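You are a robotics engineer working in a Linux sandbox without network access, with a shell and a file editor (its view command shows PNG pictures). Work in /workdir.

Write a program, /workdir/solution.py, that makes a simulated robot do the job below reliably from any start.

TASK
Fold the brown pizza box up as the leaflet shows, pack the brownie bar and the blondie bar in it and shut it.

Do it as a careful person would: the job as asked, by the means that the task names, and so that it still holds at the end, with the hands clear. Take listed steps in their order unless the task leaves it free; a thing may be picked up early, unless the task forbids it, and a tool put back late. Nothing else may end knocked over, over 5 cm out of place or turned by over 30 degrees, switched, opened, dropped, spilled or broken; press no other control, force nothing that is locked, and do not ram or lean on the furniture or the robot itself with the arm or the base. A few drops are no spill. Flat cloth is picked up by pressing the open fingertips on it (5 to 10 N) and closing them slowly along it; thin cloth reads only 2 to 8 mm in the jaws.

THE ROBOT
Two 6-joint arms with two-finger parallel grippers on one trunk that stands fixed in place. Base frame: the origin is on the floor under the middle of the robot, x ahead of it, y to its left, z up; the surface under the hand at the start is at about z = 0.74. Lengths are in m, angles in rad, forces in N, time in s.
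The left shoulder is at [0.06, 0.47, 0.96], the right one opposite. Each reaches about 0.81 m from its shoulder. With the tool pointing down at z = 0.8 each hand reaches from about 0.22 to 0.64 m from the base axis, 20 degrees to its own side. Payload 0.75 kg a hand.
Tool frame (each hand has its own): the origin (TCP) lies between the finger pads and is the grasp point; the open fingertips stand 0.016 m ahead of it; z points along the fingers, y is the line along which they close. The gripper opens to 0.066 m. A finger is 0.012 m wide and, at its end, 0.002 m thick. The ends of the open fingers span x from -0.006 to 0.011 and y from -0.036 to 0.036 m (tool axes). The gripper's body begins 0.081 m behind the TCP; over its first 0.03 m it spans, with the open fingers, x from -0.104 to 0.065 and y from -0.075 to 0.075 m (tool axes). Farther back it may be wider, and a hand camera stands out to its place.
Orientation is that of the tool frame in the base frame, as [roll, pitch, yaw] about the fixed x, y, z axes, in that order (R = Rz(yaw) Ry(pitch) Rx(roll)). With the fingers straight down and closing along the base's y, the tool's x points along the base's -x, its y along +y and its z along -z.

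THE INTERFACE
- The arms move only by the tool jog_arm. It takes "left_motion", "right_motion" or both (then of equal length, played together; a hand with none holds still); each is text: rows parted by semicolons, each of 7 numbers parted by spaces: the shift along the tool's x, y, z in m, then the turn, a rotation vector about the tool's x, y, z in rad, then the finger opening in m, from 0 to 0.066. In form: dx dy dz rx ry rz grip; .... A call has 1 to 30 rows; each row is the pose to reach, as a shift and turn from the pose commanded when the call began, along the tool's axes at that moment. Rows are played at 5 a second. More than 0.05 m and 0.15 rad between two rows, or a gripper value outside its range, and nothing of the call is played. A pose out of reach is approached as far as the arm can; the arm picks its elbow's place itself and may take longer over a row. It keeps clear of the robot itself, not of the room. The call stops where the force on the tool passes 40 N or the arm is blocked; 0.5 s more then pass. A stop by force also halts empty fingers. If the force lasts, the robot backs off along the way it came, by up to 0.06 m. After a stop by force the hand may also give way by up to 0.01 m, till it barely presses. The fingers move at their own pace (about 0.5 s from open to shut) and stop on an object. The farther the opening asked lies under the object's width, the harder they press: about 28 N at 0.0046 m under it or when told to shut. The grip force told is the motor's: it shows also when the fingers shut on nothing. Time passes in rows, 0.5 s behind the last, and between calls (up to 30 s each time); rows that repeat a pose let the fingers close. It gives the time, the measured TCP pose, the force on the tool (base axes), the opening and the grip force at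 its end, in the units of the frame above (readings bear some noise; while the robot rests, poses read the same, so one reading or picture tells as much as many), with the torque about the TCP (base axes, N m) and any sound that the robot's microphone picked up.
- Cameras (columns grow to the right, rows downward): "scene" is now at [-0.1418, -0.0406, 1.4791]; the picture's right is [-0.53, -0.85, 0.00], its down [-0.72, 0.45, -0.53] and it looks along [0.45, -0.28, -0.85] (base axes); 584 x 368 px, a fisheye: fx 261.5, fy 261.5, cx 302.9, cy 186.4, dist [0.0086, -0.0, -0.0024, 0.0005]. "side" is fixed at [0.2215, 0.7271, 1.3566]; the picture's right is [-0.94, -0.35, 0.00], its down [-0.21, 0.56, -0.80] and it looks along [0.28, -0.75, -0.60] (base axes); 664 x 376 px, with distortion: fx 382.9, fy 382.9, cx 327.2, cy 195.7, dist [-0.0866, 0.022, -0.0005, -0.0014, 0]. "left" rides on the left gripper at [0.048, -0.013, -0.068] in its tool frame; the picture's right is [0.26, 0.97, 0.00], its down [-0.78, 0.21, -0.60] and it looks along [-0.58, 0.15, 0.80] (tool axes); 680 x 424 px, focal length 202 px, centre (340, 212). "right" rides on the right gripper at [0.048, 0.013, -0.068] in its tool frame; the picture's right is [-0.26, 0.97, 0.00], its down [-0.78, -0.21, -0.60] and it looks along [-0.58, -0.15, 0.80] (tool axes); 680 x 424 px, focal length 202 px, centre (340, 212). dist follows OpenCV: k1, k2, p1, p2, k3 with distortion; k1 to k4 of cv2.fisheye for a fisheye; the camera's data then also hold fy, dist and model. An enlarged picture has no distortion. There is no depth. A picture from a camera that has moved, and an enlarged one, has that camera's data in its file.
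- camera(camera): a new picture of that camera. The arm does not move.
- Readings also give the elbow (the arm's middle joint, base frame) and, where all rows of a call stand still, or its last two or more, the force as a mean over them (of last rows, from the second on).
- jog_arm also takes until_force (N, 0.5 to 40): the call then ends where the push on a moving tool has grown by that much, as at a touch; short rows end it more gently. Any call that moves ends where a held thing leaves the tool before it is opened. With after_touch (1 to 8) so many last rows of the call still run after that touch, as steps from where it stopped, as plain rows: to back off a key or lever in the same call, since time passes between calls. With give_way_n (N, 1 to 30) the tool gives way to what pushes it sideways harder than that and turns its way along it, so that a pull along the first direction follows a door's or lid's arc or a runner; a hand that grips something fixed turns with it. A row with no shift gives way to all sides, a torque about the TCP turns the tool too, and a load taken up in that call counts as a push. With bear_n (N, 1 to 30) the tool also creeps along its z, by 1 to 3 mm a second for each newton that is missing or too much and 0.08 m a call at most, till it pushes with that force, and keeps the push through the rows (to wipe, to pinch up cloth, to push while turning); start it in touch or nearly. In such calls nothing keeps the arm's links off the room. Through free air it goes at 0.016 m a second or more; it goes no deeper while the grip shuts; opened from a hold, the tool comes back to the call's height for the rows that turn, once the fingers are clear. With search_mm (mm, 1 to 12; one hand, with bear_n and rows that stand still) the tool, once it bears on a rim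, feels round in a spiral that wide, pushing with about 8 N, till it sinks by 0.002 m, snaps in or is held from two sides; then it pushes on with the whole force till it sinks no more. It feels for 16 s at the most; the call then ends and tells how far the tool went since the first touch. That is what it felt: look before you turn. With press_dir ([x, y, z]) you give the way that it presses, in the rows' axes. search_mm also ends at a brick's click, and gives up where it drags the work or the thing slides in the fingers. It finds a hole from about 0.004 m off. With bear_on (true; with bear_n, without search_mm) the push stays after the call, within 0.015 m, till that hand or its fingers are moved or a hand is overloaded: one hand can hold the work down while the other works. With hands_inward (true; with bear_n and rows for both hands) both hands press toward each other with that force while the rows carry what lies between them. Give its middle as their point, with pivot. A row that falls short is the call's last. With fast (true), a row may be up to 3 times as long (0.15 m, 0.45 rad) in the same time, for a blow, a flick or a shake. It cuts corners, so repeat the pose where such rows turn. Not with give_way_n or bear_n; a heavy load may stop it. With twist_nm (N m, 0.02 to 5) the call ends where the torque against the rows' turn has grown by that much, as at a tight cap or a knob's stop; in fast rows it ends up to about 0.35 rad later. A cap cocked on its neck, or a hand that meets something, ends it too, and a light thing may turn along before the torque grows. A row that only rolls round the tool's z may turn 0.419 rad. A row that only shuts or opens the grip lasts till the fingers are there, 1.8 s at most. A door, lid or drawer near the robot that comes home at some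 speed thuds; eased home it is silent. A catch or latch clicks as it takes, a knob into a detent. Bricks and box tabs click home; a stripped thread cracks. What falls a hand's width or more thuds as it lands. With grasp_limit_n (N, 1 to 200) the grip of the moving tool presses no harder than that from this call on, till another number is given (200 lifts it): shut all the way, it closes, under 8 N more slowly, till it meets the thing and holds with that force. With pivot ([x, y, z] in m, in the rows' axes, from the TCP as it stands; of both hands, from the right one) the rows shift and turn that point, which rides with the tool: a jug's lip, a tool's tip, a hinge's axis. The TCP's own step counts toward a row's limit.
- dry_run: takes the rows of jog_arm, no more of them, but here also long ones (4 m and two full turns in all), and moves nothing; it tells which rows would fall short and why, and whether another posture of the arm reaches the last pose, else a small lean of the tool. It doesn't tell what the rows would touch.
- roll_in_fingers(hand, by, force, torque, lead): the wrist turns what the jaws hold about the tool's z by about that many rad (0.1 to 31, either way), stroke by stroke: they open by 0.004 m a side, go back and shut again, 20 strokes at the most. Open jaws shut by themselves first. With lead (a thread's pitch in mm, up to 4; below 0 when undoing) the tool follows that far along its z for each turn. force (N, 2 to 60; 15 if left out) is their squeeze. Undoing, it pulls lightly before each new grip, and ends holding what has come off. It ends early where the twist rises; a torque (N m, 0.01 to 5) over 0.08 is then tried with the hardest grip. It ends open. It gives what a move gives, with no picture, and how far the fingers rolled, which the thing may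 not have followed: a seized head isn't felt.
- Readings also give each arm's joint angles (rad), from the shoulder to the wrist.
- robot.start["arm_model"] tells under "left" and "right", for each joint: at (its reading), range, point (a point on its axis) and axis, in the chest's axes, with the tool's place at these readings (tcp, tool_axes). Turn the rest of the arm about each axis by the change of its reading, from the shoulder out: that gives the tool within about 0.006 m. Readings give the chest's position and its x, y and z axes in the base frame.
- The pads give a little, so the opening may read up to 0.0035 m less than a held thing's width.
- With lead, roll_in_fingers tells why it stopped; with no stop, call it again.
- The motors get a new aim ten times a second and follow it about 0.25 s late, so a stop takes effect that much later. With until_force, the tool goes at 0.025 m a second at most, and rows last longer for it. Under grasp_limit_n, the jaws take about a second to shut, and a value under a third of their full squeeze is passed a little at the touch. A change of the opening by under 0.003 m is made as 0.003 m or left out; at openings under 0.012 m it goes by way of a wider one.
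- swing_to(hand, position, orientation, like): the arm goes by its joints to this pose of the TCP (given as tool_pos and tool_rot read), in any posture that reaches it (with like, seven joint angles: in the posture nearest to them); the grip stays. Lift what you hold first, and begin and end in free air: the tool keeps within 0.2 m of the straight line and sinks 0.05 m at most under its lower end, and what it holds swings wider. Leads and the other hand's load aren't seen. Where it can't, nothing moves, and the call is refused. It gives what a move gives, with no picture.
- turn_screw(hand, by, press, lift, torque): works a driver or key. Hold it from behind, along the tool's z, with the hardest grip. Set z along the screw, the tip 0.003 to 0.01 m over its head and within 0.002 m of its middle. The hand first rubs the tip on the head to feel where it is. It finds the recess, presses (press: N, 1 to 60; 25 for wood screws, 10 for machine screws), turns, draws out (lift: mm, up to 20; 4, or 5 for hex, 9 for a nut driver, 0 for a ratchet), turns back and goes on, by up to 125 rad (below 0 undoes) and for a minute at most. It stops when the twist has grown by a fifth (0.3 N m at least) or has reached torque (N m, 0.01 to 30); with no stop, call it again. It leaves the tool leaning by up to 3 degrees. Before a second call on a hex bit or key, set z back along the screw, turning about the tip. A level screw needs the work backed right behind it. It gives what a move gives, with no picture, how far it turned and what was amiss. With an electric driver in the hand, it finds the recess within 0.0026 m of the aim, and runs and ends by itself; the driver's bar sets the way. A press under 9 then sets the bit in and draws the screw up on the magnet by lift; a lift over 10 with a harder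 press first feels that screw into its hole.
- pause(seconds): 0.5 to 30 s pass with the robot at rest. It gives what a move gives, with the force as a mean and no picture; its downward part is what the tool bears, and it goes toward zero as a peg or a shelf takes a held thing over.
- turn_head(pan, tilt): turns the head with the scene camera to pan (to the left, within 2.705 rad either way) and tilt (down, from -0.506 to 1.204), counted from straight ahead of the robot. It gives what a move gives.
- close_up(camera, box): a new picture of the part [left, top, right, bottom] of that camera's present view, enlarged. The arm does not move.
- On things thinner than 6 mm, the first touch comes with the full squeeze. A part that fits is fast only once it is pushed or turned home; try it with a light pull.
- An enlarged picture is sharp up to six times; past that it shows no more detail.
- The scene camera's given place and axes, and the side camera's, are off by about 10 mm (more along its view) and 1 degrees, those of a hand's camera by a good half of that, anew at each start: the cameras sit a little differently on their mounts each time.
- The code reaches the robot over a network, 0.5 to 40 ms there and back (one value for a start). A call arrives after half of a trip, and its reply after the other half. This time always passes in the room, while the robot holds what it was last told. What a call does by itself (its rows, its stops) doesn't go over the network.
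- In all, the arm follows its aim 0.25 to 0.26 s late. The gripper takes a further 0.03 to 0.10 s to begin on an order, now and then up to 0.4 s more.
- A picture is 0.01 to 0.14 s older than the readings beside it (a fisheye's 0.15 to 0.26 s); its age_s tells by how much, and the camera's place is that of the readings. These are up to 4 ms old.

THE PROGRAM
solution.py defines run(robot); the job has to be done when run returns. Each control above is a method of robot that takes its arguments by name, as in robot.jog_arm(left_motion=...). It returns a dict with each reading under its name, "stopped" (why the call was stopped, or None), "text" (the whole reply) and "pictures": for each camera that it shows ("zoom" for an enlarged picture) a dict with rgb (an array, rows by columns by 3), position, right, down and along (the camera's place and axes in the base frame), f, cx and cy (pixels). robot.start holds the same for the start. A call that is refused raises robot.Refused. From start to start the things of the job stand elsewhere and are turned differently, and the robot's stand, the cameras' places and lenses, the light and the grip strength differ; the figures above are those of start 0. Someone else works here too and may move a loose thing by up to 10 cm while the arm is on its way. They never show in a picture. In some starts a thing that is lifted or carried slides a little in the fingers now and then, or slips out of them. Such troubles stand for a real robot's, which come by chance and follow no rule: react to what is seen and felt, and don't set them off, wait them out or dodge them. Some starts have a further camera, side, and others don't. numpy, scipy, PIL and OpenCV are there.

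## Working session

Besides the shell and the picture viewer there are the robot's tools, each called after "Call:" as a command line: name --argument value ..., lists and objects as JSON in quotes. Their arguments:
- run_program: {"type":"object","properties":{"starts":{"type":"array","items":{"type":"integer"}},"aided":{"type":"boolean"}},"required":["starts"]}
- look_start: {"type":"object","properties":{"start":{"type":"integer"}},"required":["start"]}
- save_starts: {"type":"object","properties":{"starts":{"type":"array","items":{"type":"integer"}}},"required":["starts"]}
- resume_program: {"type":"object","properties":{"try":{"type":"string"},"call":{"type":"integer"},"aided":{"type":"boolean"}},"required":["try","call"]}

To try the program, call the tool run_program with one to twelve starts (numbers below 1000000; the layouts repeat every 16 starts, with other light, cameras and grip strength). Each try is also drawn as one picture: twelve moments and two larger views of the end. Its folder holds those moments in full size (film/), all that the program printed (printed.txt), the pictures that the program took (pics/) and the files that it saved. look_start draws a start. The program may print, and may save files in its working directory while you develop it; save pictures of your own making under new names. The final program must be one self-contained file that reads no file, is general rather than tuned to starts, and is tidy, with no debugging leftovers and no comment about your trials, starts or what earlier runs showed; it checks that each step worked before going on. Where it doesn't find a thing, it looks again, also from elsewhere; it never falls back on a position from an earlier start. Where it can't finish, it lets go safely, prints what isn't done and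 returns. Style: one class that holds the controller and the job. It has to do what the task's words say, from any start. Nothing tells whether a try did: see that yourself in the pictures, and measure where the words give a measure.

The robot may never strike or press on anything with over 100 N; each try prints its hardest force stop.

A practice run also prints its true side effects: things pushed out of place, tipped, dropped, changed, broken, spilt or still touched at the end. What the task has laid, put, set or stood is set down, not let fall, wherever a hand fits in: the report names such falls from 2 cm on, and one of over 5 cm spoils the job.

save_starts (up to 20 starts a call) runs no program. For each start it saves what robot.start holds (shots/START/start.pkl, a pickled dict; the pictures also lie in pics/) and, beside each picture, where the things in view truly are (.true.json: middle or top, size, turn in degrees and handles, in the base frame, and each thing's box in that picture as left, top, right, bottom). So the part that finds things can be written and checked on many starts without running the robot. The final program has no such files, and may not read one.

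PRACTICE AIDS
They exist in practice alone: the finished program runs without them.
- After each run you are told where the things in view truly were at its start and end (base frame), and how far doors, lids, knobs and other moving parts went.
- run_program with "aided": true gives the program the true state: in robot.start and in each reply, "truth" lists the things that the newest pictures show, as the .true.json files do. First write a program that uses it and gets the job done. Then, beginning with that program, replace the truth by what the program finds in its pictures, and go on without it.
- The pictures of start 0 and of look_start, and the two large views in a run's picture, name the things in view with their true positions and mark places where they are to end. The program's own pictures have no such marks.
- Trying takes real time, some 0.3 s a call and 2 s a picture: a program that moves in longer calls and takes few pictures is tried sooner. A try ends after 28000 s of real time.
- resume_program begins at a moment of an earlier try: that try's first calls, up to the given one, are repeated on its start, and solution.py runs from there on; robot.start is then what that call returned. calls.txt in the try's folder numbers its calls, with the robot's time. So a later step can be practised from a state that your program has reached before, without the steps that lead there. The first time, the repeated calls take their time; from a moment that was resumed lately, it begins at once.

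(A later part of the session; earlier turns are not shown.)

View /workdir/tmp/a.png

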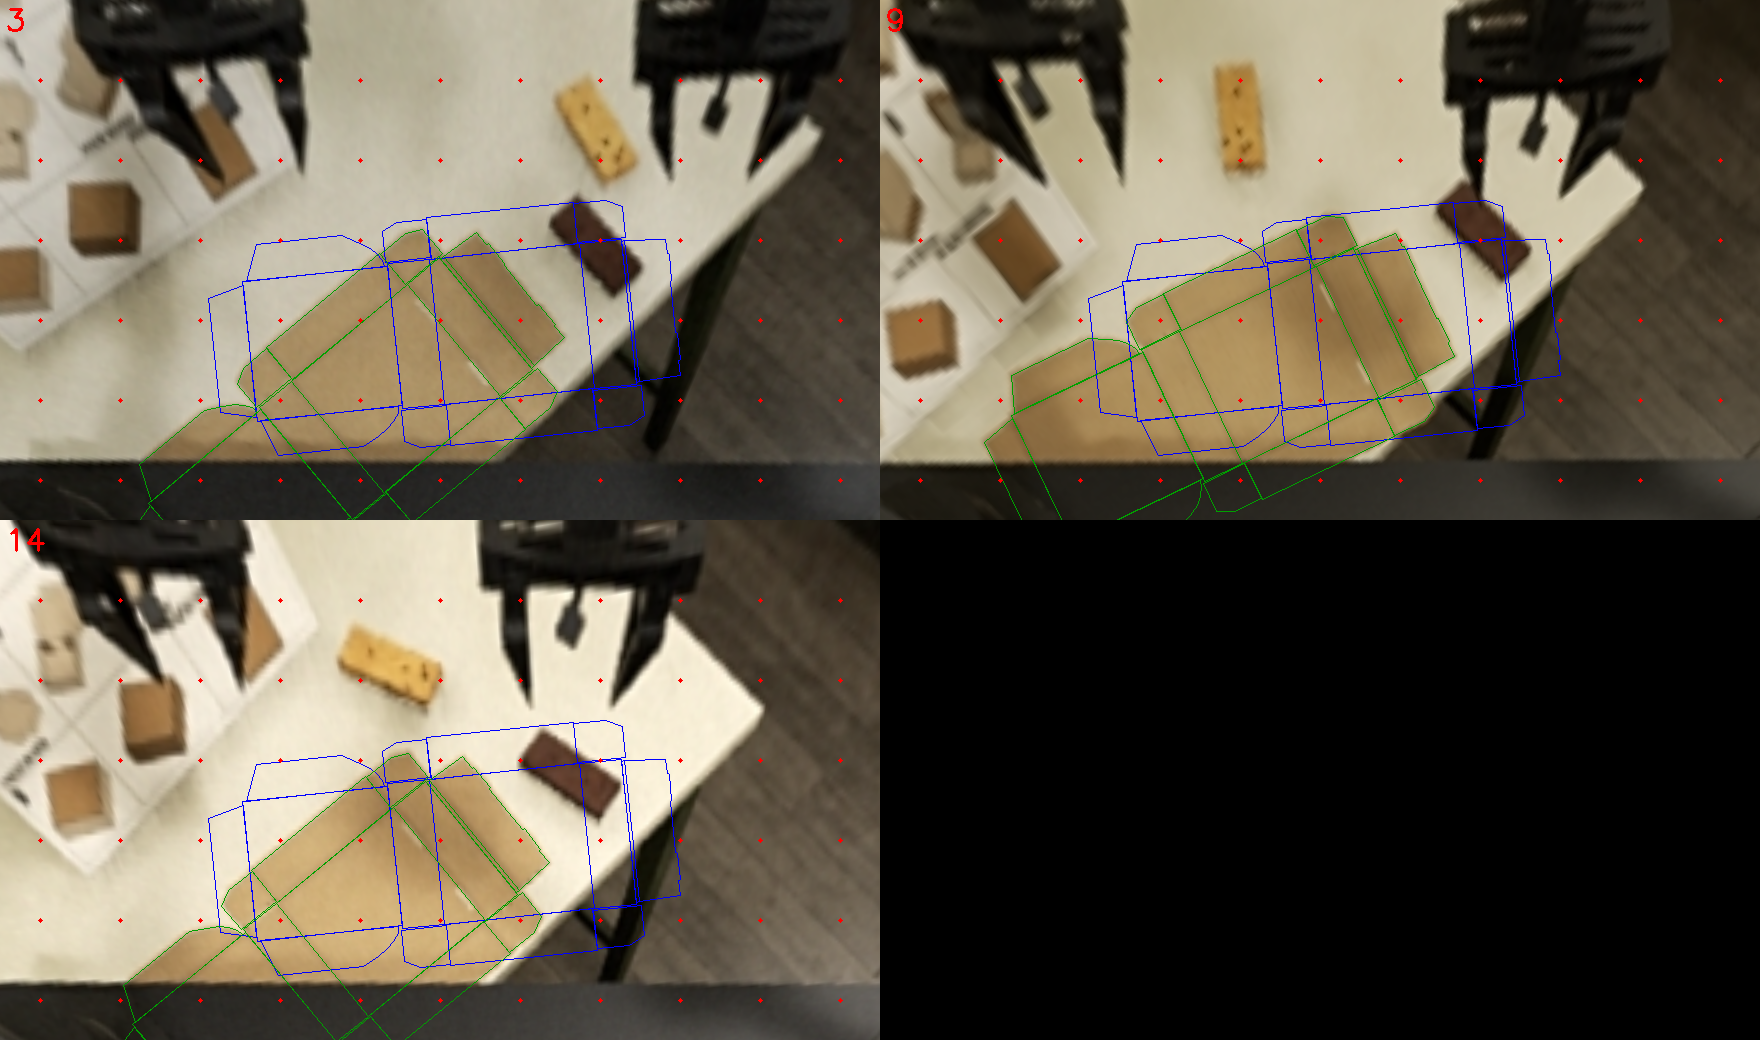

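```bash
cd /workdir && grep -h "STOPPED" runs/*/printed.txt | sort | uniq -c | sort -rn | head; grep -h -i -A12 "left the\|stopped" runs/030_start4/printed.txt | cut -c1-300 | head -40; tail -5 runs/029_start4/calls.txt | cut -c1-250; cat runs/040_start4/printed.txt | cut -c1-170 | head -60
```

```text
      1 STOPPED stopped in row 9 (right hand): the force on the tool passed its limit at 47 N (the readings are from after the stop); the commanded pose is now the measured one
      1 STOPPED stopped in row 6 (right hand): the held thing left the tool; the commanded pose is now the measured one
      1 STOPPED stopped in row 5 (left hand): the arm was blocked; the commanded pose is now the measured one
      1 STOPPED stopped in row 3 (right hand): the force on the tool passed its limit at 41 N (the readings are from after the stop); the commanded pose is now the measured one
      1 STOPPED stopped in row 16 (right hand): the force on the tool passed its limit at 43 N (the readings are from after the stop); the commanded pose is now the measured one
      1 STOPPED stopped in row 14 (right hand): the force on the tool passed its limit at 40 N (the readings are from after the stop); the commanded pose is now the measured one
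120 290.6 s jog_arm
121 293.2 s jog_arm
122 296.9 s jog_arm
123 297.9 s jog_arm
124 302.8 s jog_arm
  fit#196 222/292  dbox [ 2.9 -1.7  0.4] true-fit [-5.6  1.8  0.1] inner:86/90 back:24/30 lid:18/12 FS:93/90 NS:89/90 NBE:88/87 NW:3/0
peak err [-2.6  1.6 -2.6] front=90 top=89 inner=90 back=25 lid=15 flap=-22 FS=90 FFE=90 FBE=87 NS=90 NFE=90 NBE=86 NW=152 BOX [-6.4  2.3 -0.5]
  fit#201 225/262  dbox [-6.3 -0.1 -1. ] true-fit [-0.1  2.4  0.5] inner:86/90 back:25/28 lid:13/10 flap:-1/-4 FS:91/90 NS:91/90 NBE:90/86 NW:91/91
near back=28 lid=10 flap=-4 NW=91 BOX [-0.8  2.5  0.5]
  fit#203 167/194  dbox [-1.5 -1.  -0. ] true-fit [0.7 3.5 0.6] inner:86/90 flap:-4/-4 FS:93/90 NS:93/90 NBE:90/86
peak err [-1.9 -1.9  3.7] back=38 lid=-2 flap=-19 FW=152 BOX [-1.   4.7  1.7]
  fit#208 237/278  dbox [-1.   4.7  1.3] true-fit [0.  0.1 0.4] inner:86/90 back:24/25 lid:4/3 FS:89/90 FW:94/91 NS:92/90 NBE:85/86 NW:90/91
far back=25 lid=3 flap=-3 FW=91 BOX [-0.7  0.2  0.4]
CHECKPOINT wings call 208 t 533.5
  fit#210 144/162  dbox [ 4.3 -2.3  0.2] true-fit [-4.9  2.4  0.2] inner:86/90 FW:90/91 NW:89/91
peak err [-1.4  1.3  1.7] lid=12 flap=112 BOX [-6.1  2.7  0.2]
  fit#214 205/246  dbox [-2.1  0.1  0. ] true-fit [-4.   2.6  0.1] inner:86/90 back:22/21 lid:2/3 flap:64/64 NS:89/90
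flap back=21 lid=3 flap=64 BOX [-4.   2.3  0.1]
CHECKPOINT flap call 214 t 554.7
brownie 0.93 [ 292. -324.   18.] 
   true-seen [ 1. 11.  2.]
brownie 0.90 [ 295.  -315.    19.5] 
   true-seen [-2.   2.   0.5]
brownie 0.93 [ 295.  -315.    19.5] 
   true-seen [-2.   2.   0.5]
gripped 0.0453 2.2 err [-1.6 -0.2  7. ] 
down err [ 0.6 -0.8 11. ] 
  fit#235 141/166  dbox [ 1.7 -2.2 -0. ] true-fit [-5.7  3.5  0.2] front:85/90 top:88/89 inner:85/90 FS:91/90 FBE:86/87 NS:92/90 NFE:87/90
brownie 0.97 [389.   37.2   0. ]  BOX [-5.7  4.1  0.2]
   true-seen [-6.   3.8  0. ]
packed [ 2.8 43.3  0. ] 1 
blondie 0.88 [ 488. -332.  -22.] 
   true-seen [-5. 14.  3.]
blondie 0.93 [ 486.5 -321.5  -19.5] 
   true-seen [-3.5  3.5  0.5]
blondie 0.51 [ 528.5 -275.   -12. ] 
   true-seen [0.5 5.  1. ]
blondie 0.92 [ 531.5 -272.   -12. ] 
   true-seen [-2.5  2.   1. ]
blondie 0.92 [ 531.5 -272.   -10.5] 
   true-seen [-2.5  2.  -0.5]
gripped 0.0496 3.9 err [ 0.1 -1.1  6.7] 
down err [ 2.1 -0.3  8.6] 
  fit#262 168/199  dbox [ 0.2  0.8 -0.6] true-fit [-5.9  3.3  0.8] front:89/90 top:89/89 inner:86/90 back:20/21
blondie 0.84 [388.3 -37.6   0. ] 
   true-seen [-5.3  4.6 -1. ]
packed [  3.2 -32.    0. ] 1 
done 
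CHECKPOINT packed call 264 t 629.7
```

```bash
cd /workdir && grep -h "SOUND" runs/*/printed.txt | cut -c1-200 | sort | uniq -c | head; cat runs/031_start4/printed.txt | cut -c1-200; cat runs/032_start4/solution.py; head -12 runs/032_start4/printed.txt | cut -c1-220; cat runs/029_start4/printed.txt | cut -c1-200 | tail -32
```

```text
above [-60.5 -87.7  78.6] g 5.0 21.7 front=90.5 top=54.2 inner=125.3 FS=88.1 FFE=90.0
touch [-65.8 -89.   56.6] g 5.0 21.6 front=90.5 top=54.2 inner=125.3 FS=88.2 FFE=90.0
CHECKPOINT touch call 122 t 295.2
light [-65.9 -89.1  56.3] g 5.9 3.6 front=90.5 top=54.4 inner=124.9 FS=88.2 FFE=90.0
press 6 [-65.9 -89.2  56.4] g 5.9 4.1 front=90.5 top=55.1 inner=124.4 FS=88.3 FFE=90.0
press 12 [-66.  -89.   56.4] g 5.9 3.7 front=90.4 top=55.6 inner=123.9 FS=88.3 FFE=90.0
press 18 [-66.1 -89.4  56. ] g 5.9 4.0 front=90.3 top=58.8 inner=120.9 FS=88.4 FFE=90.0
press 24 [-66.1 -88.7  53.8] g 6.5 2.2 front=89.9 top=88.3 inner=92.2 FS=89.2 FFE=90.0
press 30 [-66.2 -88.3  53.6] g 6.5 2.5 front=90.1 top=90.5 inner=90.0 FS=89.3 FFE=90.0
press 36 [-66.3 -88.   53.4] g 6.5 1.8 front=90.2 top=93.0 inner=87.5 FS=89.5 FFE=90.0
g9 [-66.4 -87.9  53.4] g 10.5 0.1 front=89.5 top=91.7 inner=87.5 FS=89.5 FFE=90.0
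10 [-66.2 -87.9  53. ] g 9.9 0.0 front=89.6 top=91.7 inner=87.5 FS=89.5 FFE=90.0
open [-66.2 -87.8  53. ] g 65.7 0.0 front=89.7 top=91.7 inner=87.5 FS=89.5 FFE=90.0
off [-66.9 -88.4  75.6] g 65.7 0.2 front=89.5 top=91.7 inner=87.5 FS=89.5 FFE=90.0
rest [ 56.3 -95.1  90. ] g 65.7 0.0 front=89.5 top=91.7 inner=87.5 FS=89.5 FFE=90.0
import sys; sys.path.insert(0,'/workdir')
from dev import *
def run(robot):
    J=Dev(robot,'031_start4/touch'); J.resync(); J.n=134
    if J.mock: J.angles.update(front=90,top=90,inner=90); J.angles.update({k:90 for k in J.angles if 'front ear' in k or 'side' in k})
    J.line(J.right,rows=2); J.play(grasp_limit_n=200)
    J.fold_back_ears()
    J.save('back_ears')
    J.raise_back()
    J.save('back')
  fit#142 206/285  dbox [0.9 1.  0.5] true-fit [-2.8  0.5  0.1] NS:91/90 NBE:-10/-8
peak err [ 2.1 -2.5  0.1] front=90 top=92 inner=89 FS=90 FFE=90 FBE=-8 NS=90 NFE=90 NBE=150 BOX [-2.7  1.3  0.1]
  fit#147 361/397  dbox [ 2.5 -0.2 -0.1] true-fit [-5.2  1.5  0.2] FS:91/89 FBE:-10/-8 NBE:92/86
  fit#153 164/215  dbox [-1.8 -0.8  0.1] true-fit [-2.2  1.2  0. ] front:89/90 FBE:-9/-8 NBE:87/86 NW:-1/0
peak err [3.  0.9 1.7] FBE=149 NBE=86 BOX [-1.3  0.6 -0.5]
  fit#158 215/252  dbox [ 2.   0.1 -1. ] true-fit [-3.3  0.5  0.4] top:90/91 inner:87/90 FBE:85/87
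CHECKPOINT back_ears call 159 t 393.0
  fit#163 117/138  dbox [0.6 0.3 0.1] true-fit [-4.8  0.1  0.4] inner:87/90
lift err [-0.4 -4.6 -0. ] top=89 lid=5 FBE=87 BOX [-4.9 -0.   0.4]
scoop err [ 2.  27.1 -1.2] lid=7
  fit#168 120/137  dbox [ 0.3 -0.3 -0.2] true-fit [-4.2 -0.8  0. ] inner:87/90
lift err [-2.7 -5.6 -3.4] lid=4
pinch [ 55.2 -92.   23.7] g 5.0 front=90.5 top=53.5 inner=126.0 FS=87.9 FFE=90.0
pinch2 [ 55.4 -92.1  23.7] g 5.0 front=90.5 top=53.8 inner=125.6 FS=88.0 FFE=90.0
CHECKPOINT pinched call 119 t 288.8
down 10 [ 55.4 -92.3  23.7] g 5.3 front=90.5 top=54.1 inner=125.4 FS=88.1 FFE=90.0
down 20 [ 55.9 -92.5  23.9] g 5.3 front=90.5 top=54.5 inner=125.0 FS=88.1 FFE=90.0
down 30 [ 56.1 -92.6  23.7] g 5.3 front=90.5 top=55.1 inner=124.4 FS=88.2 FFE=90.0
down 5 [ 56.1 -92.7  23.6] g 5.3 front=90.5 top=55.1 inner=124.4 FS=88.2 FFE=90.0
Traceback (most recent call last):
  File "solution.py", line 39, in run
    self.settle(L,tries=2); show('above',L)
    ~~~~~~~~~~~^^^^^^^^^^^
  File "/workdir/job.py", line 323, in settle
    self.play()
    ~~~~~~~~~^^
  File "/workdir/job.py", line 309, in play
    if self.call('jog_arm', **motions, **options)['stopped']:
       ~~~~~~~~~^^^^^^^^^^^^^^^^^^^^^^^^^^^^^^^^^
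  File "/workdir/dev.py", line 23, in call
    s.n+=1; r=super().call(control,**a); s.absorb(r)
              ~~~~~~~~~~~~^^^^^^^^^^^^^
  File "/workdir/job.py", line 232, in call
    reply = getattr(self.robot, control)(**arguments)
Refused: row 1 steps farther than a row can; nothing moved
```

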